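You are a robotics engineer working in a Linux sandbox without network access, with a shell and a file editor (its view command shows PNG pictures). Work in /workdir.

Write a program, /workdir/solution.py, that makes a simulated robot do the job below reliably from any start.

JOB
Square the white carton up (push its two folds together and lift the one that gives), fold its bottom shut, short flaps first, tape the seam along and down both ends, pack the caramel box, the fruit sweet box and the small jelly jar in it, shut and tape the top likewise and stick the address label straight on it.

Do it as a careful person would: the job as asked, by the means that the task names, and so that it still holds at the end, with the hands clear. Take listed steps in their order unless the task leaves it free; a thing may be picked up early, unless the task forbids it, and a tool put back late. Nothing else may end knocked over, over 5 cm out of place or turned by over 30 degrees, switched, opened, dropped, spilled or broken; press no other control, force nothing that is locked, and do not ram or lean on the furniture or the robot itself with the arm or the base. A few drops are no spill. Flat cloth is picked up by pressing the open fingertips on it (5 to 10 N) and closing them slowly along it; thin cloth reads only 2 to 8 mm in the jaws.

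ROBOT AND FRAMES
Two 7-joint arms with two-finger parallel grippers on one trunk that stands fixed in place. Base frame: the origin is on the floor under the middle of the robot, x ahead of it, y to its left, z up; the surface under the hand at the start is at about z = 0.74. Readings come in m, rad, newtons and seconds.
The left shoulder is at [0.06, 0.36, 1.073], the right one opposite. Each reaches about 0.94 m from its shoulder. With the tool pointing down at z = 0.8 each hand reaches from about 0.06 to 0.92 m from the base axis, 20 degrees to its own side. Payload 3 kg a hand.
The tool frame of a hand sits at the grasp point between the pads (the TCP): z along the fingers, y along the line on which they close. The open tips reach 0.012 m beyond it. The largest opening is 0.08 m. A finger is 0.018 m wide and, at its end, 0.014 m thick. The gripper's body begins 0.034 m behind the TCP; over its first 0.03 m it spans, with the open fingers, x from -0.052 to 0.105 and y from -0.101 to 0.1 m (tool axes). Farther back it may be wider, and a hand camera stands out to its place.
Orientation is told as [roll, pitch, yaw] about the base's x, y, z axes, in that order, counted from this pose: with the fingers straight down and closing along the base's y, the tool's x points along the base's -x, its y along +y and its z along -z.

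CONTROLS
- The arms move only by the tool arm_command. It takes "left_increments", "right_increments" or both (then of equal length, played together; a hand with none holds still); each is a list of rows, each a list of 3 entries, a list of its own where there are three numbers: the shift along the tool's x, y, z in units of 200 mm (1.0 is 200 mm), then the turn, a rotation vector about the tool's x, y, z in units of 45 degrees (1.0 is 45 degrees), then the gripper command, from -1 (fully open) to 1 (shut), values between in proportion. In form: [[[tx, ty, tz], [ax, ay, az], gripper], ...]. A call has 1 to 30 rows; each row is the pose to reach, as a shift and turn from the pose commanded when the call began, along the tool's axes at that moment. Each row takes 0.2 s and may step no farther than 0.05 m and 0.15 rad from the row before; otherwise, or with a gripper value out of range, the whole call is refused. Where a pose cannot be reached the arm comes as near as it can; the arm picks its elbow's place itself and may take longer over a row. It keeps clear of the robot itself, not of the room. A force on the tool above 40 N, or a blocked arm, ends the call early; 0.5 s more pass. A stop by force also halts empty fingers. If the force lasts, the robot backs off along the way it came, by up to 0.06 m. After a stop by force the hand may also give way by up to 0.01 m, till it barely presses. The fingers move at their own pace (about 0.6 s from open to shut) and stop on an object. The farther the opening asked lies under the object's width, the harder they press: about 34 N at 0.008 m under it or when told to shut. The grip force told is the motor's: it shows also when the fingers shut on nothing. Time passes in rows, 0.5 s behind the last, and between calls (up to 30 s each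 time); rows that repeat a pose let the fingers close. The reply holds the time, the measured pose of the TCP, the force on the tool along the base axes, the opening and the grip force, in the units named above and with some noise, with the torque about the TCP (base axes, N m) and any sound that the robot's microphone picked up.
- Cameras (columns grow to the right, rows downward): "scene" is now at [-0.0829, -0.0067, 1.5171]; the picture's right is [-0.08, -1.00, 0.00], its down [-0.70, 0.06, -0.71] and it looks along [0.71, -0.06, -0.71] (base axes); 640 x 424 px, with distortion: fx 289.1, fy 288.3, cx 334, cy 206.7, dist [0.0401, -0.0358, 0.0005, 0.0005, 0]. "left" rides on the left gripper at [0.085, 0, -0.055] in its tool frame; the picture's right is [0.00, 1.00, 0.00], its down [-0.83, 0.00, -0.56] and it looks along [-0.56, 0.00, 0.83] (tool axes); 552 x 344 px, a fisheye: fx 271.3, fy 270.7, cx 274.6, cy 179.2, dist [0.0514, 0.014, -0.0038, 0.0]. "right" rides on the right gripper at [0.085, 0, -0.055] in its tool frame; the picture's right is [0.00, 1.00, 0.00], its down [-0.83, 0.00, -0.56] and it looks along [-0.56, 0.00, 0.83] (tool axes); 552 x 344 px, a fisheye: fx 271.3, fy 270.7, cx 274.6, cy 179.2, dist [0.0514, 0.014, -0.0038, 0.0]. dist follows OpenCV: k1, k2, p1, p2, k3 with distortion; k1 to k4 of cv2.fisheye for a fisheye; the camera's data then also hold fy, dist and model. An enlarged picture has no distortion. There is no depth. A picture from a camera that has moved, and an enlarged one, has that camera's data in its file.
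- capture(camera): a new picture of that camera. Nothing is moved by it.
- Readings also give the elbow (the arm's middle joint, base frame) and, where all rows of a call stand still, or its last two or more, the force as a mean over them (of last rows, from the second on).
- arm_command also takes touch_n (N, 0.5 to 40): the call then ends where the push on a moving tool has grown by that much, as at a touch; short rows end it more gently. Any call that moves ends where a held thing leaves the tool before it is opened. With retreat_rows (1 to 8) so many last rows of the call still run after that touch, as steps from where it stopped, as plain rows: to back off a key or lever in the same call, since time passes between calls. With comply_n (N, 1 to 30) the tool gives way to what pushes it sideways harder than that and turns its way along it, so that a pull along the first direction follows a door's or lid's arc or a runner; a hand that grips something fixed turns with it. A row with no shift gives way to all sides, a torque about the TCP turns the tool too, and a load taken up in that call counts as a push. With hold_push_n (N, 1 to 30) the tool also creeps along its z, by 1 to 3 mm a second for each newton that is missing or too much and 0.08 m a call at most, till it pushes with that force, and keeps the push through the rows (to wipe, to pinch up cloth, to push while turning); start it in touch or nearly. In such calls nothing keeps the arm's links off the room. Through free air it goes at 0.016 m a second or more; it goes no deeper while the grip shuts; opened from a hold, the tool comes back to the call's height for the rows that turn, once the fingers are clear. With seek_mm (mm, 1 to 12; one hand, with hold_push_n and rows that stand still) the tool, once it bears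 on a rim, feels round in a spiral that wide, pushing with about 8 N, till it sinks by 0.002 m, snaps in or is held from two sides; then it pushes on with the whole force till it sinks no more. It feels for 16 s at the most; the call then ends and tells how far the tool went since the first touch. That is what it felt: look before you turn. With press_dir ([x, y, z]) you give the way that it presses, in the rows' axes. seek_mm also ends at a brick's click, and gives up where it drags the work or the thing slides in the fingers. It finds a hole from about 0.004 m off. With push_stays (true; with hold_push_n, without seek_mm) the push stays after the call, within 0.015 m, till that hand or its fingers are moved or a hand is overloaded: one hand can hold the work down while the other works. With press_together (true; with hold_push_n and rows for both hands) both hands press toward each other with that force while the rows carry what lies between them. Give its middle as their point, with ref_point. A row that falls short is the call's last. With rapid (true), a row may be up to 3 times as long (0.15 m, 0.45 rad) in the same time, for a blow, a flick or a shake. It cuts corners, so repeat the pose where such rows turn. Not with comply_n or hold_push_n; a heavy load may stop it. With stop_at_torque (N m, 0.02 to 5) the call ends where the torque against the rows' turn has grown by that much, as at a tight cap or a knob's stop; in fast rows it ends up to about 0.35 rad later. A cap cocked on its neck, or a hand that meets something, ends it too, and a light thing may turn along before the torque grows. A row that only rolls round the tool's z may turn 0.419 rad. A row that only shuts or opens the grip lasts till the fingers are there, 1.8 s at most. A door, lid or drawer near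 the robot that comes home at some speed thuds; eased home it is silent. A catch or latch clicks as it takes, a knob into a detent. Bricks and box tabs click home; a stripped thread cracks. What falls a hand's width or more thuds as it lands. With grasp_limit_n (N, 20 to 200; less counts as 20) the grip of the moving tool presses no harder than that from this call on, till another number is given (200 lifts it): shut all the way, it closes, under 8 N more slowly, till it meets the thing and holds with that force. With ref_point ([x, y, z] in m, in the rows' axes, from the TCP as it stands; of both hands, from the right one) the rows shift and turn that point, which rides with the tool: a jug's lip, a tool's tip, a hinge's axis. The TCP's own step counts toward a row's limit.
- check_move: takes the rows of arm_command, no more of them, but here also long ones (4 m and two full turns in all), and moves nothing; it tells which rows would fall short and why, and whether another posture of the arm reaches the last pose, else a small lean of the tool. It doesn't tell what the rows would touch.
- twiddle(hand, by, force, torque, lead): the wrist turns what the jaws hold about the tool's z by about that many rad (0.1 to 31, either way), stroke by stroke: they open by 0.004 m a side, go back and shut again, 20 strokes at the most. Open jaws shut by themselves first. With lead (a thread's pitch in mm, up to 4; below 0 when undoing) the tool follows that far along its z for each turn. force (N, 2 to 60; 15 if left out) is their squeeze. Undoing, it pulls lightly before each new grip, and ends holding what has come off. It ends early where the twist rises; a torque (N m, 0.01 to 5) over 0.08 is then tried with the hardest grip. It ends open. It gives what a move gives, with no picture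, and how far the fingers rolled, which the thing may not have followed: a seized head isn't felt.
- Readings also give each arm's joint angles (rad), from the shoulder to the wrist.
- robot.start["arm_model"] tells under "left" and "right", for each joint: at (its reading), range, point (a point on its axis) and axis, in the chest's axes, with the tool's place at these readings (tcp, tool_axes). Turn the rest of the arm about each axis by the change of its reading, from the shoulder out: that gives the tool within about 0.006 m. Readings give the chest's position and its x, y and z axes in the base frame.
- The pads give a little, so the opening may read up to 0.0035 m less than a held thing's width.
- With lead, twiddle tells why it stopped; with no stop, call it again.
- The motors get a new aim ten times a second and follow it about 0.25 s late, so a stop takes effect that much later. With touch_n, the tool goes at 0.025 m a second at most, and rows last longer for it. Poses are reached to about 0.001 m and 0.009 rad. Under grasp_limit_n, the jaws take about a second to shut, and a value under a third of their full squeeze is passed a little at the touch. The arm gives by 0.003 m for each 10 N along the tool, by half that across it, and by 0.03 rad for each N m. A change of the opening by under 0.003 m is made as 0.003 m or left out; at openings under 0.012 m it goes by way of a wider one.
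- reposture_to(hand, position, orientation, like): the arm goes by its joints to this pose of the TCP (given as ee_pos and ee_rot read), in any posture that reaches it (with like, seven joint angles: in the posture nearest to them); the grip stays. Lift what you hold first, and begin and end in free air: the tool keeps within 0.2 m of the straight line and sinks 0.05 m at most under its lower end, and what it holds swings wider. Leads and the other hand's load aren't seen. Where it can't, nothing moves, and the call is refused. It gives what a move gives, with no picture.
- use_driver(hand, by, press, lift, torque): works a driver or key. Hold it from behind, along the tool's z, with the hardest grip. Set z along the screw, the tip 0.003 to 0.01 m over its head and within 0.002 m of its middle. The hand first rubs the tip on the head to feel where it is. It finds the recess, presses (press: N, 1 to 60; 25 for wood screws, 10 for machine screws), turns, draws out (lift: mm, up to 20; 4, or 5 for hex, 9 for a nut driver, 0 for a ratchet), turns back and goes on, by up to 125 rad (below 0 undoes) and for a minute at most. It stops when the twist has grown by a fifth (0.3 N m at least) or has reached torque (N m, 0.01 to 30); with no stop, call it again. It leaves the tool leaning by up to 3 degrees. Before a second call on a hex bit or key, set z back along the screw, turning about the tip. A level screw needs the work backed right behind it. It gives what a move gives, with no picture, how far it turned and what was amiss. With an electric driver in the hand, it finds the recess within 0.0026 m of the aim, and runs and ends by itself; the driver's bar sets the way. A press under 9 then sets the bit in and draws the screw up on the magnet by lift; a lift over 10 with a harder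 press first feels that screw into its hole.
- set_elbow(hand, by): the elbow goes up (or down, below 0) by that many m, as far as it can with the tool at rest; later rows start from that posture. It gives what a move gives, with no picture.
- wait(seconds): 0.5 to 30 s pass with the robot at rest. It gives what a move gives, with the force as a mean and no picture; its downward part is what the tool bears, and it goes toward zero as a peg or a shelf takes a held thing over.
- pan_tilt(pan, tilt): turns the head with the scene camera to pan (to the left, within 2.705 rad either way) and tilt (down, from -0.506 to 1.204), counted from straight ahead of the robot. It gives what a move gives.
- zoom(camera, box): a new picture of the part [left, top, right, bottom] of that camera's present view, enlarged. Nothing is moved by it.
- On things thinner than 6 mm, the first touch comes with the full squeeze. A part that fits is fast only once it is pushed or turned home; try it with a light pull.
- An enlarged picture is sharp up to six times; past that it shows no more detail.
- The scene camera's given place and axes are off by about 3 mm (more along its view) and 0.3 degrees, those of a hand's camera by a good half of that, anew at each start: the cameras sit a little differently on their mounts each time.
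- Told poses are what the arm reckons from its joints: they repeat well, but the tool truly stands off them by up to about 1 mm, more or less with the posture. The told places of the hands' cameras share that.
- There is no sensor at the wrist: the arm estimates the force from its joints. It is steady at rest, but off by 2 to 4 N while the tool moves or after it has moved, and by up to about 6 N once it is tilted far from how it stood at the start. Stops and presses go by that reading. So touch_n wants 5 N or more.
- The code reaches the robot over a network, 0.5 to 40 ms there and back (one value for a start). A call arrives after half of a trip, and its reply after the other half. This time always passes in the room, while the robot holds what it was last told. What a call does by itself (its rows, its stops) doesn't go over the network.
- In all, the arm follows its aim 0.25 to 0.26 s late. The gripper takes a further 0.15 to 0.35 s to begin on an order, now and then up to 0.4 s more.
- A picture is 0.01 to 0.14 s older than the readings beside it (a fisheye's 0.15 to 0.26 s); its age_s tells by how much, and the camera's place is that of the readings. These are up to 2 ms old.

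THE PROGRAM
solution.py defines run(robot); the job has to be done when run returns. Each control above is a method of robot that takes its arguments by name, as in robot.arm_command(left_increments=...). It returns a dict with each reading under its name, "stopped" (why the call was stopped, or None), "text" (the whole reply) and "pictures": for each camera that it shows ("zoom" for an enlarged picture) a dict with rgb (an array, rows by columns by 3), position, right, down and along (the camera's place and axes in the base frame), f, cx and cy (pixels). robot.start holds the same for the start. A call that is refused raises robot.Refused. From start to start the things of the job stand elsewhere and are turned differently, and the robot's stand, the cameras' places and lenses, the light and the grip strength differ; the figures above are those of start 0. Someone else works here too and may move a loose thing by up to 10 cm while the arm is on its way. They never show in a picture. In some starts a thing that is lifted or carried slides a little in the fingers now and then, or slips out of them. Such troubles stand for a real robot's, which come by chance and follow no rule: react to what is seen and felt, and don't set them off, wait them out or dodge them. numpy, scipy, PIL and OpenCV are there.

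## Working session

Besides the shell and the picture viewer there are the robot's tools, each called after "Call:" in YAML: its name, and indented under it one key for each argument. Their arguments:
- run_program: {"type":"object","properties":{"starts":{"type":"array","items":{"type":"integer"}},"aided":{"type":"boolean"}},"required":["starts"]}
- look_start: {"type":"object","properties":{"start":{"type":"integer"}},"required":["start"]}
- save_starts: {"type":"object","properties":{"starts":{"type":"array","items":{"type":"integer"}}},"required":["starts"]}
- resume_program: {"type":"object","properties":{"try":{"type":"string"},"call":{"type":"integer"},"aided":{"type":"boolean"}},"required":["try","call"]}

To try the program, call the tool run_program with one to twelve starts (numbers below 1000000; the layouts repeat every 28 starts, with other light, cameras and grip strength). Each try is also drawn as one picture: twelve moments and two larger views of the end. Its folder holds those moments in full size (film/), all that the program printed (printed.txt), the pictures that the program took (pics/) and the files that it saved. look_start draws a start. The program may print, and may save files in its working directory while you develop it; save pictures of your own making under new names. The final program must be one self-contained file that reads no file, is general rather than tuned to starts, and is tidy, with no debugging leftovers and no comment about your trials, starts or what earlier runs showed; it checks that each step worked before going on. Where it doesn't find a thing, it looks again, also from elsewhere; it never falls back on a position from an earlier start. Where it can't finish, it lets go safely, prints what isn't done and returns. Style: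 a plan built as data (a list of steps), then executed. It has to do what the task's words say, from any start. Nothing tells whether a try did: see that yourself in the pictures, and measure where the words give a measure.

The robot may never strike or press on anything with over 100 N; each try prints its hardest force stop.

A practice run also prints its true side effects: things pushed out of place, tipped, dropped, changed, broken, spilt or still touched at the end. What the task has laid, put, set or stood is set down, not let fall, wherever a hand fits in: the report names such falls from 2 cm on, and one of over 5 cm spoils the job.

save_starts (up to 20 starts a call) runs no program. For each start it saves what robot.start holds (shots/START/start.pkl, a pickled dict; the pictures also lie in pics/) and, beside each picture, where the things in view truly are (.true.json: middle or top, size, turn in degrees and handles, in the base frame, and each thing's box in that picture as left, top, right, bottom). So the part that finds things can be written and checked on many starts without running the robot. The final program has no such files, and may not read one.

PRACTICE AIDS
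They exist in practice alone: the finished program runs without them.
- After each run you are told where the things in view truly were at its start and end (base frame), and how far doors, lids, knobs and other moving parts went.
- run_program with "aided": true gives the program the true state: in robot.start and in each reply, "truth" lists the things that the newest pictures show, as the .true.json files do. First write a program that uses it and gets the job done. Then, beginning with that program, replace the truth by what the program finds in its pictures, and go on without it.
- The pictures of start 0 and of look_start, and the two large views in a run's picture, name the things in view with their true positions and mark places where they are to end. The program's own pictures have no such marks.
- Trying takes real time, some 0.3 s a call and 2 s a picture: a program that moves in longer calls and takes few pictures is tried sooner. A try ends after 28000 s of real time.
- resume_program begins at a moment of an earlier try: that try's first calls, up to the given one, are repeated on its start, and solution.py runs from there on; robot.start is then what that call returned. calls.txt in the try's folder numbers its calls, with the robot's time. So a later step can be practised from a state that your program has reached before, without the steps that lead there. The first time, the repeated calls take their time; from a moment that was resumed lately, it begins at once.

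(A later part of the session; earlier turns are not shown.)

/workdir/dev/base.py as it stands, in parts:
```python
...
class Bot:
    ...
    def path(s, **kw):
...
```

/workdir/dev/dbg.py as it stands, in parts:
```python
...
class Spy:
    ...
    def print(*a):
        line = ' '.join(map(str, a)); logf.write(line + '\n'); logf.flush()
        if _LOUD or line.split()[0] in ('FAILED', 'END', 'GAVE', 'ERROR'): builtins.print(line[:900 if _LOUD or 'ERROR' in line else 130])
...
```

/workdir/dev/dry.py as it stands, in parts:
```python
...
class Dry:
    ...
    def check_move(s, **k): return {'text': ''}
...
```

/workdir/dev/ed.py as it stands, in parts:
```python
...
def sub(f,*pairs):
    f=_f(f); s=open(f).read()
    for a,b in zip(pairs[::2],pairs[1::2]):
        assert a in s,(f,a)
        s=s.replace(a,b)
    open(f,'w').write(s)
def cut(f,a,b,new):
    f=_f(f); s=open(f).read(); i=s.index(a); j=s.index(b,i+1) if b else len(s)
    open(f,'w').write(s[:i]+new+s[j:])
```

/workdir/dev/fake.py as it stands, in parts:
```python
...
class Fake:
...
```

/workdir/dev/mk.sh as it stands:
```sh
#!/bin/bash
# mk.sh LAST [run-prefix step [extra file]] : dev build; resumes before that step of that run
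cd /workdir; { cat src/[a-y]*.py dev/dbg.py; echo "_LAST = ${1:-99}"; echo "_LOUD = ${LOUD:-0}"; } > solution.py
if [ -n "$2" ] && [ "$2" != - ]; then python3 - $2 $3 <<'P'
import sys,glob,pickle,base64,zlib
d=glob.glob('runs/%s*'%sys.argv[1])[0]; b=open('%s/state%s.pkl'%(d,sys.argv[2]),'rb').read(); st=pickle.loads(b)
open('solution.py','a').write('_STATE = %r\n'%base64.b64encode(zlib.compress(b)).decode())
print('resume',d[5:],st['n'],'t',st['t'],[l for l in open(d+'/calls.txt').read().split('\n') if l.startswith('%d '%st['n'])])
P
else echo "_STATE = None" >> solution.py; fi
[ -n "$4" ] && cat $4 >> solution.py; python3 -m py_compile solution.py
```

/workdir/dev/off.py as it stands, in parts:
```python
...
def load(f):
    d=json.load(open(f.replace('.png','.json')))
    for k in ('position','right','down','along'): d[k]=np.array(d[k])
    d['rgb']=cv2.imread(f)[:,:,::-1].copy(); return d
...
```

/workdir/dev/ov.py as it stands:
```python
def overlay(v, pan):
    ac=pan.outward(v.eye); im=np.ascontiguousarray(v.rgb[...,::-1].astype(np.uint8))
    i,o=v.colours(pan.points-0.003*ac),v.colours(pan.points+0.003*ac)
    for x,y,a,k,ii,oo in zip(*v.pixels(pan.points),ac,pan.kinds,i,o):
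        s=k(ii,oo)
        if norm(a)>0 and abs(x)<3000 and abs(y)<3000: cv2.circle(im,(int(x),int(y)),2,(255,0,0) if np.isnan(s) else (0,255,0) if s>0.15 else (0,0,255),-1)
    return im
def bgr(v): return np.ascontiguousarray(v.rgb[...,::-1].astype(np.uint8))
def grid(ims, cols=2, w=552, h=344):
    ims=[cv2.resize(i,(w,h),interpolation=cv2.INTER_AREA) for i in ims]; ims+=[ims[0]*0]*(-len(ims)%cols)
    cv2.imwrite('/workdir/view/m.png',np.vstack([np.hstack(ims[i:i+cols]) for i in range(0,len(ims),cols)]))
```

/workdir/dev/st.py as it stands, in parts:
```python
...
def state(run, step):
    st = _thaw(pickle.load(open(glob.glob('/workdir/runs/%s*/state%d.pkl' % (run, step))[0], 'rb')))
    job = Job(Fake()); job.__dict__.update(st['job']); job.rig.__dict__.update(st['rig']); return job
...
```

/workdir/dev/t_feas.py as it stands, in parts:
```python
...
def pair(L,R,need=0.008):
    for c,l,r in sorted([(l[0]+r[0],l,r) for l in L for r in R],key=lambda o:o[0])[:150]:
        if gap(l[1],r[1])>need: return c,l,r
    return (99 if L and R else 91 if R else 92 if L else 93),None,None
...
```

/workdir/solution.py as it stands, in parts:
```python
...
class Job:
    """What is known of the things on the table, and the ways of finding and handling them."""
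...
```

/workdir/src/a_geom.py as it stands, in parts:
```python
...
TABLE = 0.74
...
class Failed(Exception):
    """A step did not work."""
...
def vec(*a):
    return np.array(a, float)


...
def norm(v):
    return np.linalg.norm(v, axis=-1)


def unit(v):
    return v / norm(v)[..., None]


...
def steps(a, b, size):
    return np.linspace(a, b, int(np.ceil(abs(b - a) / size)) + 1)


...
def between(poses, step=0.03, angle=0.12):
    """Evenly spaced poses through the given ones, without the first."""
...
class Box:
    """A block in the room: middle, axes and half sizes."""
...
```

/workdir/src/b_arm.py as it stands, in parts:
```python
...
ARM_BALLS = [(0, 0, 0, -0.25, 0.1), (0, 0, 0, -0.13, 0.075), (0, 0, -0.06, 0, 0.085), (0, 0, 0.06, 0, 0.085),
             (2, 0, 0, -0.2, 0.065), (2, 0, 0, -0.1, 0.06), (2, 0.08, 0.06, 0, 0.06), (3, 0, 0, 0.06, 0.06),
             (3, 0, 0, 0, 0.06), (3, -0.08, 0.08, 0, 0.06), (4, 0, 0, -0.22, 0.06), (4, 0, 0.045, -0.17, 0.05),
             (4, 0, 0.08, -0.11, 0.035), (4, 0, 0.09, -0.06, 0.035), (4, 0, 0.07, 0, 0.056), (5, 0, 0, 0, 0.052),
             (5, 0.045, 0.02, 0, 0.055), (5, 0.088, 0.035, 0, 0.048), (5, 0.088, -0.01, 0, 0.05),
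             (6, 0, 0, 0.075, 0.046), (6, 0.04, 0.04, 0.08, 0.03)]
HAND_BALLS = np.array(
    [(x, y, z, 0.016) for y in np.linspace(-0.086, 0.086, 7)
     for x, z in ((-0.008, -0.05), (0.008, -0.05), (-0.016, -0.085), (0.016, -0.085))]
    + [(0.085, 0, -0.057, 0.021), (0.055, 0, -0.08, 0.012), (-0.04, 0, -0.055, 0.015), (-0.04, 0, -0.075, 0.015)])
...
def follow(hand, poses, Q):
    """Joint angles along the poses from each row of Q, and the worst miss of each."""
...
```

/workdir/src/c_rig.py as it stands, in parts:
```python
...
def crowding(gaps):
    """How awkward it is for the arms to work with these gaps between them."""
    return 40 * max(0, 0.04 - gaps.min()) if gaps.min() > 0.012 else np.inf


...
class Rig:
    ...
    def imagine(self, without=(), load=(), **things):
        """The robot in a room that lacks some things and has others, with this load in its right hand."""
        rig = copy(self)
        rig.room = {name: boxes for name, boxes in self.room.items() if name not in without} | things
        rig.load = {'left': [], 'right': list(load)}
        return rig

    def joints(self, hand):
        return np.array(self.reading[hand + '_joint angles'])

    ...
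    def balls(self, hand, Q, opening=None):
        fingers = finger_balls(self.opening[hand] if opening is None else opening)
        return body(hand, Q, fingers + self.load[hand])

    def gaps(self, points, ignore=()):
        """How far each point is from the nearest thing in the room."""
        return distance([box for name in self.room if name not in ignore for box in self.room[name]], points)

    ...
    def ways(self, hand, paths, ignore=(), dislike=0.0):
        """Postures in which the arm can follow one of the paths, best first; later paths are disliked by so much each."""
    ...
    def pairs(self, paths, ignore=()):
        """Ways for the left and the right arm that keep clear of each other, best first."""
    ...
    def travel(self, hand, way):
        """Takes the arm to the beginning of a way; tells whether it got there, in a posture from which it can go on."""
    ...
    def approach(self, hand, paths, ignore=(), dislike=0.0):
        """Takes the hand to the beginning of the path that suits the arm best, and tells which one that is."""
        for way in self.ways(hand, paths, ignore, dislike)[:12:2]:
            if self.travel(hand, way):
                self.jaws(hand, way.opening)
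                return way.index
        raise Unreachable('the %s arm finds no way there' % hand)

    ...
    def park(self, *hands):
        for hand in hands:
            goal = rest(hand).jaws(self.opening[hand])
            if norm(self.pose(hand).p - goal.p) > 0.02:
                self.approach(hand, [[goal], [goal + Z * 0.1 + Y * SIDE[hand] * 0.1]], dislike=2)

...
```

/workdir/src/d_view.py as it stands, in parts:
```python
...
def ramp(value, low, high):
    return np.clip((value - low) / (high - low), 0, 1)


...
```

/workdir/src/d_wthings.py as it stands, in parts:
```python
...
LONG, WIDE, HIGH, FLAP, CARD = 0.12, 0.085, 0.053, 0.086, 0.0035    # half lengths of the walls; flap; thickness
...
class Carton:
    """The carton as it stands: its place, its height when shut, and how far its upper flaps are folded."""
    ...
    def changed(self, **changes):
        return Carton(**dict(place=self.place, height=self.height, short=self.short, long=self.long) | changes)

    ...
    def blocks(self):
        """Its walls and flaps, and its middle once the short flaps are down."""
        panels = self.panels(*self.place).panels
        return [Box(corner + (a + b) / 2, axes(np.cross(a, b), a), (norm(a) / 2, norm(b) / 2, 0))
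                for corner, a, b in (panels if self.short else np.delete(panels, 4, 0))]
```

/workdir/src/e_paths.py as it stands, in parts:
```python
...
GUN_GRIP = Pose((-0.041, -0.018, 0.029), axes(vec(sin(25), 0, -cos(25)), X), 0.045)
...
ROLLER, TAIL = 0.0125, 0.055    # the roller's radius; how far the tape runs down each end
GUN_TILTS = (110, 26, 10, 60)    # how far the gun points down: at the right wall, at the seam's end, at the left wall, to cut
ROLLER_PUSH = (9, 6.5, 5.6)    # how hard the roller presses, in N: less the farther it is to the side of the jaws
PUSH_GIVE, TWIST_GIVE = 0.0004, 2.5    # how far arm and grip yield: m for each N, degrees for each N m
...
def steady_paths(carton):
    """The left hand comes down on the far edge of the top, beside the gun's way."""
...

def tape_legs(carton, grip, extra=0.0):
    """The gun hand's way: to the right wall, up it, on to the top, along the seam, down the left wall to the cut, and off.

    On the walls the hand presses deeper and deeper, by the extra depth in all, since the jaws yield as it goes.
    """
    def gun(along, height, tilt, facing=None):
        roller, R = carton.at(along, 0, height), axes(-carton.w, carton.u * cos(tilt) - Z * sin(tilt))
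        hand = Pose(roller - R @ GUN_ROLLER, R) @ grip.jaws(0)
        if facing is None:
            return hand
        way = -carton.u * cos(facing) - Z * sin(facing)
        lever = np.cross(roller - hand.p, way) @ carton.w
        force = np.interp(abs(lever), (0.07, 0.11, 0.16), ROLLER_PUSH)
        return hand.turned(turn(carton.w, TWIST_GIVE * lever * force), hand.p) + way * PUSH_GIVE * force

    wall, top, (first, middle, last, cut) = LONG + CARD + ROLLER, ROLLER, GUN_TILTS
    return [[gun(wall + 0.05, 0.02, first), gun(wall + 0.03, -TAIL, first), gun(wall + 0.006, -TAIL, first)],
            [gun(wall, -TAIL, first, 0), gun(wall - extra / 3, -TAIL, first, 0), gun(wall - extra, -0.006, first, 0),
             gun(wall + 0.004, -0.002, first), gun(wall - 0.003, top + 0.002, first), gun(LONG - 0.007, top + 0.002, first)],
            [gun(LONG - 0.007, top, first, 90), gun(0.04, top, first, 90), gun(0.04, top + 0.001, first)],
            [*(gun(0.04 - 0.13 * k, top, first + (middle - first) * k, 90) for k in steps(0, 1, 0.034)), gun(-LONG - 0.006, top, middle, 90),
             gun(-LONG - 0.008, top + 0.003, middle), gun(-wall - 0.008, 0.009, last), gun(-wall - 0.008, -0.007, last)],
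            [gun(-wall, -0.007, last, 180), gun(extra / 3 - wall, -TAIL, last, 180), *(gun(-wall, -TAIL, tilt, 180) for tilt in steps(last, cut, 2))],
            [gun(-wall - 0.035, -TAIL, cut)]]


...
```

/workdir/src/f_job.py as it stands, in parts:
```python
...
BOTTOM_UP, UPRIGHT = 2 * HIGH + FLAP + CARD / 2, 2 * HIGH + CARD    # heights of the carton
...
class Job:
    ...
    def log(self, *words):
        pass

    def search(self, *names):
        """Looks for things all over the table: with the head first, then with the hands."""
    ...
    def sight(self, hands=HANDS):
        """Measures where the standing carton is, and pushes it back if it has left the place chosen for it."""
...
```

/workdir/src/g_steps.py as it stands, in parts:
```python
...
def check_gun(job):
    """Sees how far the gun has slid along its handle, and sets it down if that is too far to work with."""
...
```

```bash
cd /workdir && tail -c +16001 src/g_steps.py
```

```text
d_from_above(job, flat, angle):
    """Bends the nearly square carton on with one hand on its upper wall."""
    rig, turns = job.rig, (0, 180, -30, 150, 30, 210)
    hand, index = rig.approach_either([[on_tube(flat, angle, toward) + Z * 0.03, *(on_tube(flat, a, toward) for a in steps(angle, 140, 10))]
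                                       for toward in turns], ['carton'], 0.05)
    job.lower(hand, on_tube(flat, angle, turns[index]), 0.002, 5)
    rig.press(hand, [on_tube(flat, max(a, angle), turns[index]) for a in steps(angle - 12, 90, 1)], -Z, FIRM)
    overbend(job, hand, lambda a: on_tube(flat, a, turns[index]))


def square_carton(job):
    for least in (87, 86, 85, 83, 80):
        flat, angle = sight_tube(job)
        astray = (laid(*job.layout.flat).p - flat.p) @ flat.R[:, 0]
        if angle > least - 3 * job.tries:
            return
        if angle < 4:
            del job.places['tube'], job.rig.room['carton']
            job.note('flat carton', place_of(flat))
            raise Failed('the carton is still flat')
        if angle > 78:
            bend_from_above(job, flat, angle)
        elif astray > 0.03:
            push_back(job, flat, astray + 0.01)
        else:
            job.rig.approach_both(opening_paths(flat, angle), ['carton'])
            raise_fold(job, flat, angle)
    raise Failed('the carton does not stay square')


def stand_carton_up(job):
    rig = job.rig
    flat, angle = laid(*job.places['tube'][:3]), job.places['tube'][3]
    ways = stand_up_ways(rig, flat, angle, job.layout.bench)
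    if not ways:
        raise Failed('no arm can stand the carton up')
    hand = ways[0][1]
    paths = stand_up_paths(flat, angle, job.layout.bench, hand)
    rig.park(other(hand))
    before, pinch, *carry, down = paths[rig.approach(hand, paths, ['carton'], 0.1)]
    rig.move(hand, pinch, step=0.01)
    rig.jaws(hand, 0, grasp_limit_n=20)
    job.log('pinch', hand, rig.width(hand))
    if not 0.001 < rig.width(hand) < 0.008:
        rig.jaws(hand, pinch.opening)
        rig.move(hand, before)
        raise Failed('the flap is not in the fingers')
    if rig.move(hand, *carry, step=0.012) or rig.width(hand) < 0.001:
        rig.jaws(hand, pinch.opening)
        raise Failed('the carton has slipped out of the hand')
    job.log('carried', rig.width(hand))
    job.lower(hand, down, 0.006, 5)
    job.log('down')
    rig.jaws(hand, 0.03)
    job.rise(hand, 0.06)
    job.bench, job.carton = job.layout.bench, Carton(job.layout.bench, BOTTOM_UP)
    job.note_carton()


def fold_short_flaps(job):
    rig = job.rig
    paths, carton = job.close_in(short_flap_paths), job.carton
    if not rig.play({hand: between(path[:-2], 0.006) for hand, path in paths.items()}, touch_n=18):
        rig.play({hand: between(path[-3:], 0.001) for hand, path in paths.items()}, touch_n=8)
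    angle = 5 * min(rig.progress(hand, path) for hand, path in paths.items()) - 5
    job.log('folded', angle)
    rig.robot.wait(seconds=SETTING_TIME)
    rig.retrace(paths, 26)
    rig.move_both({hand: rig.pose(hand) + carton.u * SIDE[hand] * 0.07 * (angle > 90) + Z * 0.02 for hand in HANDS})
    job.note_carton(short=min(92, 0.6 * angle))
    if angle < 138:
        raise Failed('the short flaps catch on something')


def fold_long_flaps(job):
    rig = job.rig
    paths, carton = job.close_in(long_flap_paths), job.carton
    rig.play({hand: between(path, 0.006) for hand, path in paths.items()}, touch_n=18)
    angle = 5 * min(rig.progress(hand, path) for hand, path in paths.items()) - 5
    job.log('folded', angle)
    rig.retrace(paths, 14)
    if angle < 60:
        raise Failed('the long flaps catch on the short ones')
    rig.move_both({hand: rig.pose(hand) - carton.w * SIDE[hand] * 0.03 + Z * 0.04 for hand in HANDS})
    job.note_carton(long=45)


def slide_gun(job, goal):
    job.rig.park('left')
    if norm((goal - job.places['tape gun'])[:2]) > 0.012:
        job.slide('right', 'tape gun', goal, GUN_HUB, 10)


def take_gun(job):
    if 'right' in job.held:
        return
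    slide_gun(job, gun_berth(job.rig, job.places['tape gun']))
    job.take('right', 'tape gun', [GUN_GRIP])


def carry_gun(job, goal):
    take_gun(job)
    job.put('right', [goal])


def park_gun(job):
    if job.layout.aside:
        slide_carton(job, job.layout.clear)
        carry_gun(job, job.layout.parking)


def hold_down(job, path, force):
    rig = job.rig
    rig.move('left', path[-1] + Z * 0.004, step=0.004, touch_n=force)
    rig.press('left', [rig.pose('left')] * 5, -Z, force, push_stays=True)


def bear(job, aimed, pose, way, face):
    """Presses the roller this way on a face that should pass through the point; tells how much deeper the face lies."""
    rig, depth, shut = job.rig, 0, job.rig.width('right')
    for _ in range(6):
        goal = pose + way * depth
        rig.play({'right': between([aimed, goal], 0.003) + [goal]}, aimed)
        roller = (rig.pose('right') @ job.held['right'][1].inverse()).at(*GUN_ROLLER)
        found = (roller - face) @ way + ROLLER
        found -= max(0, rig.width('right') - shut) * norm(np.cross(roller - rig.pose('right').p, way)) / PAD
        job.log('bear', found, job.gunlog())
        if found < depth + 0.002:
            return goal, found
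        aimed, depth = goal, found
    raise Failed('the roller does not find the carton')


def roll(job, aimed, leg, shift):
    path = between([aimed, *(pose + shift for pose in leg)], 0.005)
    if job.rig.play({'right': path}, aimed, touch_n=20):
        raise Failed('the tape gun is caught')
    return path[-1]


def change_hold(job, ahead):
    """Moves the left hand from the seam to where the right arm does not meet it on the path ahead."""
    rig, paths = job.rig, steady_paths(job.carton)
    job.rise('left', 0.05)
    theirs = rig.balls('right', follow('right', between([rig.pose('right'), *ahead]), rig.joints('right')[None])[0][0, ::2])
    rated = [(way.cost + crowding(apart(*theirs, *rig.balls('left', way.track[-1:], way.opening))), way)
             for way in rig.ways('left', paths, ['carton'])]
    for cost, way in sorted(rated, key=lambda option: option[0])[:24:2]:
        if cost < np.inf and rig.travel('left', way):
            rig.jaws('left', way.opening)
            job.log('steady', way.index, round(cost, 1), apart(*theirs, *rig.balls('left', follow('left', paths[way.index], rig.joints('left')[None])[0][0, -1:])).min())
            return hold_down(job, paths[way.index], 25)
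    raise Failed('the left hand finds no hold')


def check_gun(job):
    """Sees how far the gun has slid along its handle, and sets it down if that is too far to work with."""
    rig = job.rig
    job.check_hold('right')
    view, gun = rig.view('right'), rig.pose('right') @ GUN_GRIP.inverse()
    (slid, _), share = max((fit([view], lambda x, z: THINGS['tape gun'].outline.moved(gun + gun.R @ (x, 0, z)), (guess, 0), vec(0.01, 0.005))
                            for guess in steps(-0.008, 0.04, 0.008)), key=lambda found: found[1])
    job.log('in hand', slid, share)
    job.hold('right', 'tape gun', GUN_GRIP - X * (slid if share > 0.45 else 0.05))
    if share < 0.45 or slid > 0.012:
        rig.park('left')
        job.put('right', [job.layout.parking, job.places['tape gun']], 0.12)
        raise Failed('the tape gun has slid in the fingers')


def tape_seam(job):
    rig = job.rig
    job.sight(['left'])
    carton, u = job.carton, job.carton.u
    rig.park('left')
    pairs = rig.imagine([], rig.load['right'], carton=carton.changed(long=90).blocks()).pairs(
        {'left': [path[1:] for path in steady_paths(carton)], 'right': [sum(tape_legs(carton, GUN_GRIP), [])]}, ['carton'])
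    if not any(rig.travel('right', pair.right) for pair in pairs[:20:5]):
        raise Failed('the arms find no way to tape the carton')
    check_gun(job)
    legs = tape_legs(carton, job.held['right'][1], np.interp(rig.reading['right_grasp_force'], (22, 34), (0.009, 0.002)) + 0.002 * job.tries)
    rig.approach('left', [straddle_path(carton)], ['carton'])
    job.confirm([rig.view('left'), rig.view('scene')])
    hold_down(job, straddle_path(carton), 18)
    job.note_carton(long=90)
    job.log('held', job.gunlog())
    if rig.move('right', *legs[0], step=0.005, touch_n=12) and rig.progress('right', legs[0]) < 2:
        raise Failed('the tape gun meets something beside the carton')
    aimed, along = bear(job, rig.pose('right'), legs[1][0], -u, carton.at(LONG + CARD, 0, 0))
    shift = -u * along
    aimed = roll(job, aimed, legs[1], shift)
    aimed, down = bear(job, aimed, legs[2][0] + shift, -Z, carton.at(0, 0, 0))
    shift = shift - Z * down
    roll(job, aimed, legs[2], shift)
    change_hold(job, sum(legs[3:], []))
    aimed = roll(job, rig.pose('right'), legs[3], shift)
    aimed, along = bear(job, aimed, legs[4][0] + shift, u, carton.at(-LONG - CARD, 0, 0) + shift)
    roll(job, aimed, legs[4], shift + u * along)
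    rig.move('right', *legs[5], step=0.004)
    job.rise('left', 0.05)


def put_gun(job):
    job.rig.park('left')
    if 'right' in job.held:
        job.put('right', [job.layout.parking, job.places['tape gun']])


def shift_parcel(job):
    """Pushes the taped carton to the left if it stands where the gun belongs."""
    left = laid(*job.places['table']).R[:, 1]
    by = next((by for by in steps(0, 0.3, 0.02)
               if gun_fits(job.rig.imagine(carton=job.carton.changed(place=job.carton.place + left * by).blocks()), job.layout.berth)), 0)
    if by:
        job.log('benches', 'parcel', round(by, 2))
        job.bench = job.carton.place + left * (by + 0.04)
        job.sight()


def fetch_gun(job):
    if job.layout.aside:
        carry_gun(job, job.layout.berth)


def return_gun(job):
    slide_gun(job, job.layout.home)


def check_tape(job):
    job.sight()
    rig, carton = job.rig, job.carton
    for hand in HANDS:
        out = SIDE[hand] * carton.u
        target = carton.at(SIDE[hand] * LONG, 0, 0)
        rig.approach(hand, [[Pose(target + o * 0.12 + Z * 0.12, leaning(o, 12, o), 0.08)] for a in (0, 25, -25, 45, -45) for o in [turn(Z, a) @ out]],
                     dislike=0.1)
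        line = np.array([carton.at(SIDE[hand] * along, 0, 0) for along in steps(0, 0.11, 0.01)]
                        + [target + out * CARD - Z * down for down in steps(0.012, 0.04, 0.007)])
        brown = tint(rig.view(hand).colours(line[:, None] + vec(-0.055, -0.012, 0.012, 0.055)[:, None] * carton.w), 0, 2)
        job.log('tape', (brown[:, 1:3].min(1) - brown[:, ::3].max(1)).min())
        if not (brown[:, 1:3].min(1) - brown[:, ::3].max(1) > 0.3).all():
            raise Failed('the tape does not cover the seam and both ends')


def flip_carton(job):
    rig = job.rig
    paths, carton = job.close_in(flip_paths), job.carton
    rig.move_both({hand: paths[hand][1] + carton.u * SIDE[hand] * 0.006 for hand in HANDS}, 0.006)
    rig.move_both({hand: paths[hand][1] for hand in HANDS}, 0.001, touch_n=8)
    rig.play({hand: [rig.pose(hand)] * 10 for hand in HANDS}, hold_push_n=14, press_together=True)
    rig.play({hand: rig.fitted(hand, paths[hand][1:-1], carton.u) for hand in HANDS}, hold_push_n=14, press_together=True)
    job.log('down')
    rig.move_both({hand: paths[hand][-1] for hand in HANDS}, 0.002)
    job.log('free')
    job.note_carton(height=UPRIGHT, short=0, long=0)


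def pack(job, name):
    rig = job.rig
    if 'left' not in job.held:
        if not packable(rig, name, job.places[name]):
            shift_goods(job, name, lambda spot: norm((spot - job.carton.place)[:2]) > 0.3)
        job.take('left', name, [BERTHS[name].grip])
    views = job.sight(['right'])
    rig.park('right')
    rig.approach('left', [packing_path(job.carton, name, job.held['left'][1])], ['carton', 'table'])
    job.check_hold('left')
    job.note_carton(place=job.confirm(views + [rig.view('left')]))
    path = packing_path(job.carton, name, job.held['left'][1])
    rig.move('left', *path[:-1], step=0.005, touch_n=8)
    high = job.lower('left', path[-1], 0.002)
    job.log('lowered', high)
    if high > 0.005 + 0.004 * job.tries:
        rig.move('left', *path[-3::-1], step=0.008)
        raise Failed('the %s catches on something in the carton' % name)
    job.let_go('left', GOODS[name][1] + 0.012)
    now = rig.pose('left')
    rig.move('left', now - now.R[:, 2] * 0.01 + Z * 0.01, step=0.003)
    rig.move('left', now + Z * 0.04, now + Z * 0.24, step=0.01)
    rig.view('left')
    job.log('out', job.goodslog())


def take_label(job):
    rig = job.rig
    rig.park('left')
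    styles = [style for style in PINCHES if any(way.cost < 1.5 for way in rig.ways('right', label_paths(job.carton, style), ['carton']))]
    index, (over, before, pinch, lifted, away) = job.reach_for('right', 'label', lambda label: [pinch_path(label, style) for style in styles], 0.2)
    job.pinch = styles[index]
    job.log('benches', job.pinch)
    rig.move('right', over, before)
    rig.move('right', pinch, lifted, step=0.004, touch_n=8)
    rig.jaws('right', 0, grasp_limit_n=200)
    job.log('pinched', rig.width('right'), job.labellog())
    rig.move('right', away.jaws(0), step=0.005)
    job.log('drawn', rig.width('right'), job.labellog())
    rig.load['right'] = [(x, 0, z, 0.03) for x in (-0.015, 0.015) for z in (0.035, 0.08)]


def stick_label(job):
    rig = job.rig
    job.sight(['left'])
    rig.park('left')
    paths = label_paths(job.carton, job.pinch)
    index = rig.approach('right', paths, ['carton'])
    over, *lay, away = paths[index]
    job.log('over', index, job.labellog())
    rig.view('scene')
    rig.view('scene', [rig.pose('right').at(0, 0, 0.05) + vec(*p) for p in oblong(0.1, 0.1, 0)])
    rig.view('right')
    rig.move('right', over, *lay, step=0.004)
    job.log('laid')
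    rig.jaws('right', 0.012)
    rig.move('right', away.jaws(0.012), step=0.003)
    rig.load['right'] = []


def press_label(job):
    rig, carton = job.rig, job.carton
    rig.park('right')
    paths = [[tip_at(carton.at(along, LABEL_ASIDE, height), axes(-Z, s * carton.u), -Z, 0.03) for along in (-0.038, 0, 0.038) for height in (0.015, 0)]
             for s in (1, -1)]
    path = paths[rig.approach('left', [[path[0] + Z * 0.1, *path] for path in paths], ['carton'])]
    for over, touch in zip(path[::2], path[1::2]):
        rig.move('left', over)
        job.lower('left', touch, 0.004)
        rig.move('left', over)
    job.rise('left', 0.1)
    job.sight()
    job.log('label', job.stucklog())
```

```bash
cd /workdir && cat dev/st.py && cat dev/ed.py && cat dev/dry.sh && cat /tmp/x.py; ls /tmp/*.py; ls runs | tail -20
```

```text
exec(open('/workdir/dev/fake.py').read())
exec(open('/workdir/dev/dbg.py').read())
Job.log = lambda *a: None
def state(run, step):
    st = _thaw(pickle.load(open(glob.glob('/workdir/runs/%s*/state%d.pkl' % (run, step))[0], 'rb')))
    job = Job(Fake()); job.__dict__.update(st['job']); job.rig.__dict__.update(st['rig']); return job
def pics(run):
    out = pickle.load(open(glob.glob('/workdir/runs/%s*/pics.pkl' % run)[0], 'rb'))
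    for p in out:
        d = dict(p['pic']); d['rgb'] = cv2.imdecode(d['rgb'], 1)[..., ::-1]; p['view'] = View(d, *robot_balls(*p['q'], p['op']))
    return out
L = pickle.load(open('/workdir/dev/layouts.pkl', 'rb'))
def mkjob(s):
    job = Job(Fake())
    for n, p in L[s].items(): job.note({'gun': 'tape gun'}.get(n, n), p)
    job.gun_home = job.places['tape gun']; return job
exec(open('/workdir/dev/ov.py').read())
def _f(f): return '/workdir/' + (f if '/' in f else 'src/%s.py' % f)
def sub(f,*pairs):
    f=_f(f); s=open(f).read()
    for a,b in zip(pairs[::2],pairs[1::2]):
        assert a in s,(f,a)
        s=s.replace(a,b)
    open(f,'w').write(s)
def cut(f,a,b,new):
    f=_f(f); s=open(f).read(); i=s.index(a); j=s.index(b,i+1) if b else len(s)
    open(f,'w').write(s[:i]+new+s[j:])
#!/bin/bash
cd /workdir; export OMP_NUM_THREADS=1; echo "$@" | tr ' ' '\n' | xargs -P2 -n1 python3 dev/dry.py 2>&1 | grep -v '^    ' | tail -40 | sort -un | cut -c1-260
def _play3(rig, paths, aimed=None, **o):
    if not (aimed and o): return _play(rig, paths, aimed, **o)
    P = paths['right']; job = rig.robot.job; n = 4 if P[-1].p[2] < P[0].p[2] + 0.08 and len(P) < 60 else 30
    for i in range(0, len(P), n):
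        r = _play(rig, {'right': P[i:i + n]}, aimed, **o); aimed = P[i:i + n][-1]
        job.log('rolled', (1000 * job.carton.pose.inverse().at(*(aimed @ GUN_GRIP.inverse()).at(*GUN_ROLLER))).round()[::2], job.gunlog(), rig.robot.note[-30:] if 'heard' in rig.robot.note else '')
        if r: return r
    return False
Rig.play = _play3
_TRIES = 1
/tmp/a.py
/tmp/e.py
/tmp/t.py
/tmp/t1.py
/tmp/t2.py
/tmp/t3.py
/tmp/t4.py
/tmp/t5.py
/tmp/x.py
068_start15
068_start19
068_start2
068_start23
068_start4
069_start1
069_start10
069_start11
069_start12
069_start15
069_start2
069_start20
069_start23
069_start5
069_start9
070_start23
071_start23
072_start23
073_start23
074_start23
```

```bash
cd /workdir && ls -t /tmp/*.py | head -3; cat $(ls -t /tmp/t*.py | head -1); cat dev/fake.py | head -60
```

```text
/tmp/t1.py
/tmp/x.py
/tmp/e.py
exec(open('/workdir/dev/st.py').read())
import sys
job=state('069_start23',11)
res={}
for place,height in eval(sys.argv[1]):
    carton=Carton(place,height,90,90)
    t=job.rig.imagine(['leaflet','label'],job.rig.load['right'],carton=carton.blocks())
    R=t.ways('right',[sum(tape_legs(carton,GUN_GRIP),[])],['carton','arm'])
    B=[t.balls('right',r.track[len(r.track)//5::2],0) for r in R[:6:3]]
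    for along,toward,lean,camera in product((-0.08,-0.04,0.0),(10,30,45),(40,55,68),(1,-1)):
        out=turn(Z,toward)@carton.w
        hold=tip_at(carton.at(along,0.066,0),leaning(out,lean,camera*out),-Z,0.03)
        best=(-0.1,-9)
        for l in t.ways('left',[[hold]],['carton','arm'])[:16:2]:
            for b in B: best=max(best,(round(min(apart(*b,*t.balls('left',l.track[-1:],l.opening)).min(),0.05),3),-round(l.cost,1)))
        res.setdefault((along,toward,lean,camera),[]).append(tuple(map(float,best)))
for k,v in sorted(res.items(),key=lambda kv:-sum(x[0] for x in kv[1]))[:9]: print(k,v)
print()
exec(open('/workdir/dev/offl.py').read())
np.set_printoptions(suppress=True, linewidth=200)
class Fake:
    def wait(s, **k): return {'left_joint angles': [-0.5, -0.3, 0, 2.4, 0, 1, 0], 'right_joint angles': [-0.5, -0.3, 0, 2.4, 0, 1, 0], 'left_grip_width': 0.08, 'right_grip_width': 0.08}
def best(rig, h, path, ign=('carton', 'arm')):
    f = rig.postures(h, path, ign)
    return (np.minimum(f[0][1] - Q_LOW, Q_HIGH - f[0][1]).min(), f[0][1]) if f else (-1, None)
from PIL import Image, ImageDraw
def draw(rig, qs, name='view/m.png', views=((-90, 90), (180, 10), (-60, 25)), S=420):
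    """qs: list of {hand: q}; one row of views each."""
    W = 440; im = Image.new('RGB', (W * len(views), W * len(qs)), 'white')
    for r, q in enumerate(qs):
        for k, (az, el) in enumerate(views):
            sub = Image.new('RGB', (W, W), 'white'); d = ImageDraw.Draw(sub)
            if el == 90: right, up, to = -Y, X, Z
            else: to = vec(cos(az) * cos(el), sin(az) * cos(el), sin(el)); right = unit(np.cross(Z, to)); up = np.cross(to, right)
            P = lambda p: (W / 2 + S * 0.8 * (p - vec(0.45, 0, 1.05)) @ right, W / 2 - S * 0.8 * (p - vec(0.45, 0, 1.05)) @ up)
            for b in [b for n in rig.room for b in rig.room[n] if b.half.max() < 0.9]:
                for i in range(8):
                    s = np.array([(i >> j & 1) * 2 - 1 for j in range(3)])
                    for j in range(3):
                        if s[j] < 0: t = s.copy(); t[j] = 1; d.line([P(b.at(*(s * b.half))), P(b.at(*(t * b.half)))], fill='black')
            B = []
            for h in q:
                m, rad = rig.balls(h, q[h][None]); n = len(rad) - len(rig.load[h])
                B += [(m[0, i] @ to, m[0, i], rad[i], (255, 160, 0) if i >= n else (120, 160, 255) if h == 'left' else (255, 150, 150)) for i in range(len(rad))]
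            for _, m, rad, col in sorted(B, key=lambda b: b[0]):
                x, y = P(m); rad *= S * 0.8; d.ellipse([x - rad, y - rad, x + rad, y + rad], fill=col, outline='gray')
            im.paste(sub, (k * W, r * W))
    im.save('/workdir/' + name)
```

```bash
cd /workdir && cat > /tmp/t2.py <<'E'
exec(open('/workdir/dev/st.py').read())
import sys
job=state('069_start23',11)
print(job.carton.place, job.layout.bench)
nA=len(ARM_BALLS); nH=len(HAND_BALLS)
def nm(i): return 'A%d'%i if i<nA else 'H%d'%(i-nA) if i<nA+nH else 'F%d'%(i-nA-nH) if i<nA+nH+4 else 'G%d'%(i-nA-nH-4)
for height in (BOTTOM_UP,UPRIGHT):
    carton=Carton(job.carton.place,height,90,90)
    t=job.rig.imagine([],job.rig.load['right'],carton=carton.blocks())
    R=t.ways('right',[sum(tape_legs(carton,GUN_GRIP),[])],['carton','arm'])
    print(height,len(R))
    Ls=t.ways('left',[p[1:] for p in steady_paths(carton)],['carton','arm'])
    for idx in range(len(steady_paths(carton))):
        best=(-1,)
        for r in R[:8:2]:
            a,ra=t.balls('right',r.track,0)
            for l in [l for l in Ls if l.index==idx][:16:2]:
                b,rb=t.balls('left',l.track[-1:],l.opening)
                d=norm(a[:,:,None]-b[0][None,None])-ra[None,:,None]-rb
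                k=np.unravel_index(d.argmin(),d.shape)
                best=max(best,(round(d.min(),4),'%d/%d'%(k[0],len(a)),nm(k[1]),nm(k[2]),round(l.cost,1),round(r.cost,1)))
        print(idx,best)
E
OMP_NUM_THREADS=1 python3 /tmp/t2.py
```

```text
[  0.5958   0.0986 -57.8195] [  0.603    0.0884 -57.    ]
0.19375 14
0 (np.float64(-0.0457), '34/81', 'G7', 'A14', np.float64(0.4), np.float64(0.9))
1 (np.float64(-0.0034), '31/81', 'G6', 'A12', np.float64(0.4), np.float64(0.9))
2 (np.float64(0.0004), '47/81', 'A17', 'A4', np.float64(0.3), np.float64(0.9))
3 (np.float64(0.0146), '72/81', 'G4', 'H1', np.float64(0.2), np.float64(0.9))
4 (np.float64(0.0043), '64/81', 'G1', 'H24', np.float64(0.4), np.float64(0.9))
5 (np.float64(-0.0425), '30/81', 'G7', 'A13', np.float64(0.4), np.float64(0.9))
6 (np.float64(-0.0067), '37/81', 'G6', 'A10', np.float64(0.3), np.float64(0.9))
0.1095 10
0 (np.float64(-0.0413), '34/81', 'G7', 'A14', np.float64(0.4), np.float64(1.3))
1 (np.float64(-0.0018), '54/81', 'A17', 'A0', np.float64(0.4), np.float64(1.3))
2 (np.float64(-0.0018), '54/81', 'A17', 'A0', np.float64(0.3), np.float64(1.3))
3 (np.float64(-0.0018), '54/81', 'A17', 'A0', np.float64(0.3), np.float64(1.3))
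4 (np.float64(-0.0018), '54/81', 'A17', 'A0', np.float64(0.4), np.float64(1.3))
5 (np.float64(-0.0361), '31/81', 'G7', 'A13', np.float64(0.4), np.float64(1.3))
6 (np.float64(-0.0018), '54/81', 'A17', 'A0', np.float64(0.3), np.float64(1.3))
```

```bash
cd /workdir && grep -h -o "G=[0-9]*" runs/069_start*/log.txt | sort | uniq -c | head -20; for d in runs/06[2-9]_start*; do echo -n "$(basename $d) $(grep -h -o 'G=[0-9]*' $d/log.txt | head -1); "; done; cat > /tmp/x2.py <<'E'
def extra(job):
    rig=job.rig
    rig.park('left')
    rig.room['table']=[Box((1.0, 0, TABLE-0.1), np.eye(3), (0.62, 1.5, 0.1))]
    carton=Carton((0.56,0.03,-57),0.30,90,90)
    pose=tape_legs(carton,GUN_GRIP)[4][0]
    rig.approach('right',[[pose,pose-Z*0.1]],['table'])
    now=rig.pose('right')
    for dz in (0,-0.08,-0.13,-0.18,-0.22):
        way=unit(vec(-0.5,0.85,0))
        poses=[pose+Z*dz+way*0.006*k for k in range(30)]
        rows=[[(now.R.T@(p.p-now.p)/0.2).tolist(),[0,0,0],1.0] for p in poses]
        rep=rig.robot.check_move(right_increments=rows)
        tr=follow('right',between([now,poses[0]])+poses,rig.joints('right')[None])[0][0,-30:]
        a,ra=rig.balls('right',tr); b,rb=rig.balls('left',rig.joints('left')[None])
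        d=norm(a[:,:,None]-b[0][None,None])-ra[None,:,None]-rb
        import re
        m=re.search(r'[Rr]ows? (\d+)',rep['text'])
        k=int(m.group(1))-1 if m else 29
        print(dz,rep['text'][:150].replace('\n',' '),'| z %.3f'%a[k,17,2],[(*map(int,np.unravel_index(j,d[k].shape)),round(1000*d[k].flat[j])) for j in np.argsort(d[k],None)[:4]])
E
LOUD=1 dev/mk.sh -1 - 0 /tmp/x2.py
```

```text
062_start10 ; 062_start15 ; 062_start19 ; 062_start2 ; 062_start4 ; 062_start7 ; 063_start10 ; 063_start15 ; 063_start19 ; 063_start2 ; 063_start23 ; 063_start4 ; 064_start10 ; 064_start15 ; 064_start19 ; 064_start2 ; 064_start23 ; 064_start4 ; 065_start10 ; 065_start15 ; 065_start23 ; 066_start10 ; 067_start10 ; 068_start10 ; 068_start15 ; 068_start19 ; 068_start2 ; 068_start23 ; 068_start4 ; 069_start1 ; 069_start10 ; 069_start11 ; 069_start12 ; 069_start15 ; 069_start2 ; 069_start20 ; 069_start23 ; 069_start5 ; 069_start9 ; 
```

Call:
run_program:
  starts: [0]

```text
start 0: the program ran to its end; ended at 3 s after 2 calls; force stops 0; side effects: none; picture: runs/075_start0/film.png
truly, at the start (base frame, m): white carton middle [0.647, 0.03, 0.742], turned -77.0 degrees; caramel box middle [0.574, 0.294, 0.757], turned -132.0 degrees; white carton inside top [0.601, 0.019, 0.828], turned -77.0 degrees; fruit sweet box middle [0.681, 0.316, 0.755], turned -108.0 degrees; small jelly jar middle [0.833, 0.338, 0.769], turned -159.0 degrees; address label middle [0.706, -0.485, 0.815], turned -97.0 degrees; white carton back bottom flap middle [0.59, -0.157, 0.752], turned to 0.0 degrees (shut 90.0, open 0.0); white carton back wall middle [0.684, -0.136, 0.752], turned to 178.0 degrees (shut 90.0, open 0.0); red tape gun middle [0.697, -0.328, 0.769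], turned 4.0 degrees; white carton back top flap middle [0.778, -0.115, 0.752], turned to 0.0 degrees (shut 90.0, open 0.0); white carton front bottom flap middle [0.553, 0.009, 0.742], turned to 0.0 degrees (shut 90.0, open 0.0); white carton left bottom flap middle [0.549, 0.044, 0.749], turned to 0.0 degrees (shut 90.0, open 0.0); white carton left wall middle [0.639, 0.064, 0.749], turned to 2.0 degrees (shut 90.0, open 0.0); white carton front top flap middle [0.741, 0.051, 0.742], turned to 0.0 degrees (shut 90.0, open 0.0); white carton left top flap middle [0.729, 0.084, 0.749], turned to 0.0 degrees (shut 90.0, open 0.0); label feeder middle [0.732, -0.488, 0.777], turned -97.0 degrees
truly, at the end (base frame, m): white carton middle [0.647, 0.03, 0.742], turned -77.0 degrees; caramel box middle [0.574, 0.294, 0.757], turned -132.0 degrees; white carton inside top [0.601, 0.019, 0.828], turned -77.0 degrees; fruit sweet box middle [0.681, 0.316, 0.755], turned -108.0 degrees; small jelly jar middle [0.833, 0.338, 0.769], turned -159.0 degrees; address label middle [0.706, -0.485, 0.815], turned -97.0 degrees; white carton back bottom flap middle [0.59, -0.157, 0.752], turned to 0.0 degrees (shut 90.0, open 0.0); white carton back wall middle [0.684, -0.136, 0.752], turned to 178.0 degrees (shut 90.0, open 0.0); red tape gun middle [0.697, -0.328, 0.769], turned 4.0 degrees; white carton back top flap middle [0.778, -0.115, 0.752], turned to 0.0 degrees (shut 90.0, open 0.0); white carton front bottom flap middle [0.553, 0.009, 0.742], turned to 0.0 degrees (shut 90.0, open 0.0); white carton left bottom flap middle [0.549, 0.044, 0.749], turned to 0.0 degrees (shut 90.0, open 0.0); white carton left wall middle [0.639, 0.064, 0.749], turned to 2.0 degrees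 (shut 90.0, open 0.0); white carton front top flap middle [0.741, 0.051, 0.742], turned to 0.0 degrees (shut 90.0, open 0.0); white carton left top flap middle [0.729, 0.084, 0.749], turned to 0.0 degrees (shut 90.0, open 0.0); label feeder middle [0.732, -0.488, 0.777], turned -97.0 degrees
truly, parts that move: white carton back bottom flap turns from 90 (shut) to 0 (open) degrees: 0 at the start, 0 to 0 on the way, 0 at the end; white carton back wall turns from 90 (shut) to 0 (open) degrees: 178 at the start, 178 to 178 on the way, 178 at the end; white carton back top flap turns from 90 (shut) to 0 (open) degrees: 0 at the start, 0 to 0 on the way, 0 at the end; white carton front bottom flap turns from 90 (shut) to 0 (open) degrees: 0 at the start, 0 to 0 on the way, 0 at the end; white carton left bottom flap turns from 90 (shut) to 0 (open) degrees: 0 at the start, 0 to 0 on the way, 0 at the end; white carton left wall turns from 90 (shut) to 0 (open) degrees: 2 at the start, 2 to 2 on the way, 2 at the end; white carton front top flap turns from 90 (shut) to 0 (open) degrees: 0 at the start, 0 to 0 on the way, 0 at the end; white carton left top flap turns from 90 (shut) to 0 (open) degrees: 0 at the start, 0 to 0 on the way, 0 at the end
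ERROR Traceback (most recent call last):
  File "solution.py", line 2216, in run
    if 'extra' in globals(): extra(job)
                             ~~~~~^^^^^
  File "solution.py", line 2229, in extra
    rig.approach('right',[[pose,pose-Z*0.1]],['table'])
    ~~~~~~~~~~~~^^^^^^^^^^^^^^^^^^^^^^^^^^^^^^^^^^^^^^^
  File "solution.py", line 489, in approach
    raise Unreachable('the %s arm finds no way there' % hand)
<run_path>.Unreachable: the right arm finds no way there
```

```bash
cd /workdir && wc -l solution.py src/* | tail -12; sed -i 's/Carton((0.56,0.03,-57),0.30,90,90)/Carton((0.6,0.0,-57),0.2,90,90)/; s/for dz in (0,-0.08,-0.13,-0.18,-0.22)/for dz in (0.02,-0.02,-0.05,-0.085,-0.13)/; s/\[\[pose,pose-Z\*0.1\]\]/[[pose,pose-Z*0.02]]/' /tmp/x2.py; cat > /tmp/t3.py <<'E'
exec(open('/workdir/dev/st.py').read())
job=Job(Fake()); rig=job.rig
rig.room['table']=[Box((1.0, 0, TABLE-0.1), np.eye(3), (0.62, 1.5, 0.1))]
carton=Carton((0.6,0.0,-57),0.2,90,90)
pose=tape_legs(carton,GUN_GRIP)[4][0]
print(pose.p,len(rig.ways('right',[[pose,pose-Z*0.02]],['table'])))
E
python3 /tmp/t3.py; LOUD=1 dev/mk.sh -1 - 0 /tmp/x2.py
```

```text
  2242 solution.py
   145 src/a_geom.py
   118 src/b_arm.py
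   268 src/c_rig.py
   221 src/d_view.py
    99 src/d_wthings.py
   236 src/e_paths.py
   265 src/f_job.py
   643 src/g_steps.py
    55 src/h_plan.py
  4292 total
[0.4333 0.2567 0.9961] 23
```

Call:
run_program:
  starts: [0]
  aided: true

```text
start 0: the program ran to its end; ended at 10 s after 11 calls; force stops 0; side effects: none; picture: runs/076_start0/film.png
truly, at the start (base frame, m): white carton middle [0.647, 0.03, 0.742], turned -77.0 degrees; caramel box middle [0.574, 0.294, 0.757], turned -132.0 degrees; white carton inside top [0.601, 0.019, 0.828], turned -77.0 degrees; fruit sweet box middle [0.681, 0.316, 0.755], turned -108.0 degrees; small jelly jar middle [0.833, 0.338, 0.769], turned -159.0 degrees; address label middle [0.706, -0.485, 0.815], turned -97.0 degrees; white carton back bottom flap middle [0.59, -0.157, 0.752], turned to 0.0 degrees (shut 90.0, open 0.0); white carton back wall middle [0.684, -0.136, 0.752], turned to 178.0 degrees (shut 90.0, open 0.0); red tape gun middle [0.697, -0.328, 0.769], turned 4.0 degrees; white carton back top flap middle [0.778, -0.115, 0.752], turned to 0.0 degrees (shut 90.0, open 0.0); white carton front bottom flap middle [0.553, 0.009, 0.742], turned to 0.0 degrees (shut 90.0, open 0.0); white carton left bottom flap middle [0.549, 0.044, 0.749], turned to 0.0 degrees (shut 90.0, open 0.0); white carton left wall middle [0.639, 0.064, 0.749], turned to 2.0 degrees (shut 90.0, open 0.0); white carton front top flap middle [0.741, 0.051, 0.742], turned to 0.0 degrees (shut 90.0, open 0.0); white carton left top flap middle [0.729, 0.084, 0.749], turned to 0.0 degrees (shut 90.0, open 0.0); label feeder middle [0.732, -0.488, 0.777], turned -97.0 degrees
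truly, at the end (base frame, m): white carton middle [0.647, 0.03, 0.742], turned -77.0 degrees; caramel box middle [0.574, 0.294, 0.757], turned -132.0 degrees; white carton inside top [0.601, 0.019, 0.828], turned -77.0 degrees; fruit sweet box middle [0.681, 0.316, 0.755], turned -108.0 degrees; small jelly jar middle [0.833, 0.338, 0.769], turned -159.0 degrees; address label middle [0.706, -0.485, 0.815], turned -97.0 degrees; white carton left bottom flap middle [0.549, 0.044, 0.749], turned to 0.0 degrees (shut 90.0, open 0.0); white carton front bottom flap middle [0.553, 0.009, 0.742], turned to 0.0 degrees (shut 90.0, open 0.0); white carton left wall middle [0.639, 0.064, 0.749], turned to 2.0 degrees (shut 90.0, open 0.0); white carton left top flap middle [0.729, 0.084, 0.749], turned to 0.0 degrees (shut 90.0, open 0.0); white carton front top flap middle [0.741, 0.051, 0.742], turned to 0.0 degrees (shut 90.0, open 0.0)
truly, parts that move: white carton back bottom flap turns from 90 (shut) to 0 (open) degrees: 0 at the start, 0 to 0 on the way, 0 at the end; white carton back wall turns from 90 (shut) to 0 (open) degrees: 178 at the start, 178 to 178 on the way, 178 at the end; white carton back top flap turns from 90 (shut) to 0 (open) degrees: 0 at the start, 0 to 0 on the way, 0 at the end; white carton front bottom flap turns from 90 (shut) to 0 (open) degrees: 0 at the start, 0 to 0 on the way, 0 at the end; white carton left bottom flap turns from 90 (shut) to 0 (open) degrees: 0 at the start, 0 to 0 on the way, 0 at the end; white carton left wall turns from 90 (shut) to 0 (open) degrees: 2 at the start, 2 to 2 on the way, 2 at the end; white carton front top flap turns from 90 (shut) to 0 (open) degrees: 0 at the start, 0 to 0 on the way, 0 at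 the end; white carton left top flap turns from 90 (shut) to 0 (open) degrees: 0 at the start, 0 to 0 on the way, 0 at the end
0.02 right hand would fall short: row 10, 11, 12, 13, 14, 15, 16, 17, 18, 19, 20, 21, 22, 23, 24, 25, 26, 27, 28, 29, 30 (row 10: the arm would meet the ot | z 1.031 [(17, 3, -23), (16, 3, -6), (18, 3, 15), (15, 3, 36)]
-0.02 right hand would fall short: row 17, 18, 19, 20, 21, 22, 23, 24, 25, 26, 27, 28, 29, 30 (row 17: the arm would meet the other arm; short by 0.006 m an | z 0.991 [(16, 3, -25), (17, 3, -22), (17, 1, -10), (15, 3, 2)]
-0.05 right hand would fall short: row 18, 19, 20, 21, 22, 23, 24, 25, 26, 27, 28, 29, 30 (row 18: the arm would meet the other arm; short by 0.008 m and 0. | z 0.961 [(17, 1, -25), (16, 3, -12), (17, 3, 0), (15, 3, 6)]
-0.085 right hand would fall short: row 16, 17, 18, 19, 20, 21, 22, 23, 24, 25, 26, 27, 28, 29, 30 (row 16: the arm would meet the other arm; short by 0.007  | z 0.926 [(17, 1, -14), (17, 0, 1), (16, 1, 12), (16, 3, 18)]
-0.13 right hand would fall short: row 13, 14, 15, 16, 17, 18, 19, 20, 21, 22, 23, 24, 25, 26, 27, 28, 29, 30 (row 13: the arm would meet the robot's body;  | z 0.881 [(17, 0, -11), (17, 1, 15), (18, 0, 18), (16, 0, 25)]
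END #11 real 6
```

```bash
cd /workdir && cat > /tmp/e.py <<'E'
exec(open('/workdir/dev/ed.py').read())
sub('c_rig',"return 40 * max(0, 0.04 - gaps.min()) if gaps.min() > 0.012 else np.inf","return np.interp(gaps.min(), (0.002, 0.014, 0.04), (3, 1, 0), left=np.inf)")
sub('e_paths',"GUN_TILTS = (110, 26, 10, 60)    # how far the gun points down: at the right wall, at the seam's end, at the left wall, to cut",
"GUN_TILTS = (110, 60)    # how far the gun points down at the right wall, and to cut",
"def tape_legs(carton, grip, extra=0.0):","def tape_legs(carton, grip, last=18, extra=0.0):",
"    On the walls the hand presses deeper","    At the left wall the gun has the last tilt: the smaller that is, the weaker the grip may be.\n    On the walls the hand presses deeper",
"wall, top, (first, middle, last, cut) = LONG + CARD + ROLLER, ROLLER, GUN_TILTS","wall, top, middle, (first, cut) = LONG + CARD + ROLLER, ROLLER, min(35, last + 14), GUN_TILTS",
"ROLLER_PUSH = (9, 6.5, 5.6)","ROLLER_PUSH = (8, 6.5, 5.6)")
cut('g_steps',"def tape_seam(job):","    rig.approach('left', [straddle_path","""def poise_gun(job, tilt):
    \"\"\"Takes the gun to where the tape begins; gives the last tilt, this one or a greater, that the arms have room for.\"\"\"
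    rig, carton = job.rig, job.carton
    rig.park('left')
    shut = rig.imagine([], rig.load['right'], carton=carton.changed(long=90).blocks())
    rated = [(pair.cost + 0.15 * last, last, pair.right) for last in steps(tilt, 34, 8) for pair in shut.pairs(
        {'left': [path[1:] for path in steady_paths(carton)], 'right': [sum(tape_legs(carton, GUN_GRIP, last), [])]}, ['carton'])[:15:5]]
    for _, last, way in sorted(rated, key=lambda option: option[0]):
        if rig.travel('right', way):
            job.log('poised', last, _ - 0.15 * last)
            return last
    raise Failed('the arms find no way to tape the carton')


def tape_seam(job):
    rig = job.rig
    job.sight(['left'])
    carton, u, weak = job.carton, job.carton.u, ramp(rig.reading['right_grasp_force'], 34, 22)
    last = poise_gun(job, 26 - 14 * weak)
    check_gun(job)
    legs = tape_legs(carton, job.held['right'][1], last, 0.002 + 0.007 * weak + 0.002 * job.tries)
""")
E
python3 /tmp/e.py; dev/mk.sh 13 069_start23 11 /tmp/x.py
```

```text
resume 069_start23 180 t 392.2 ['180 392.2 s arm_command']
```

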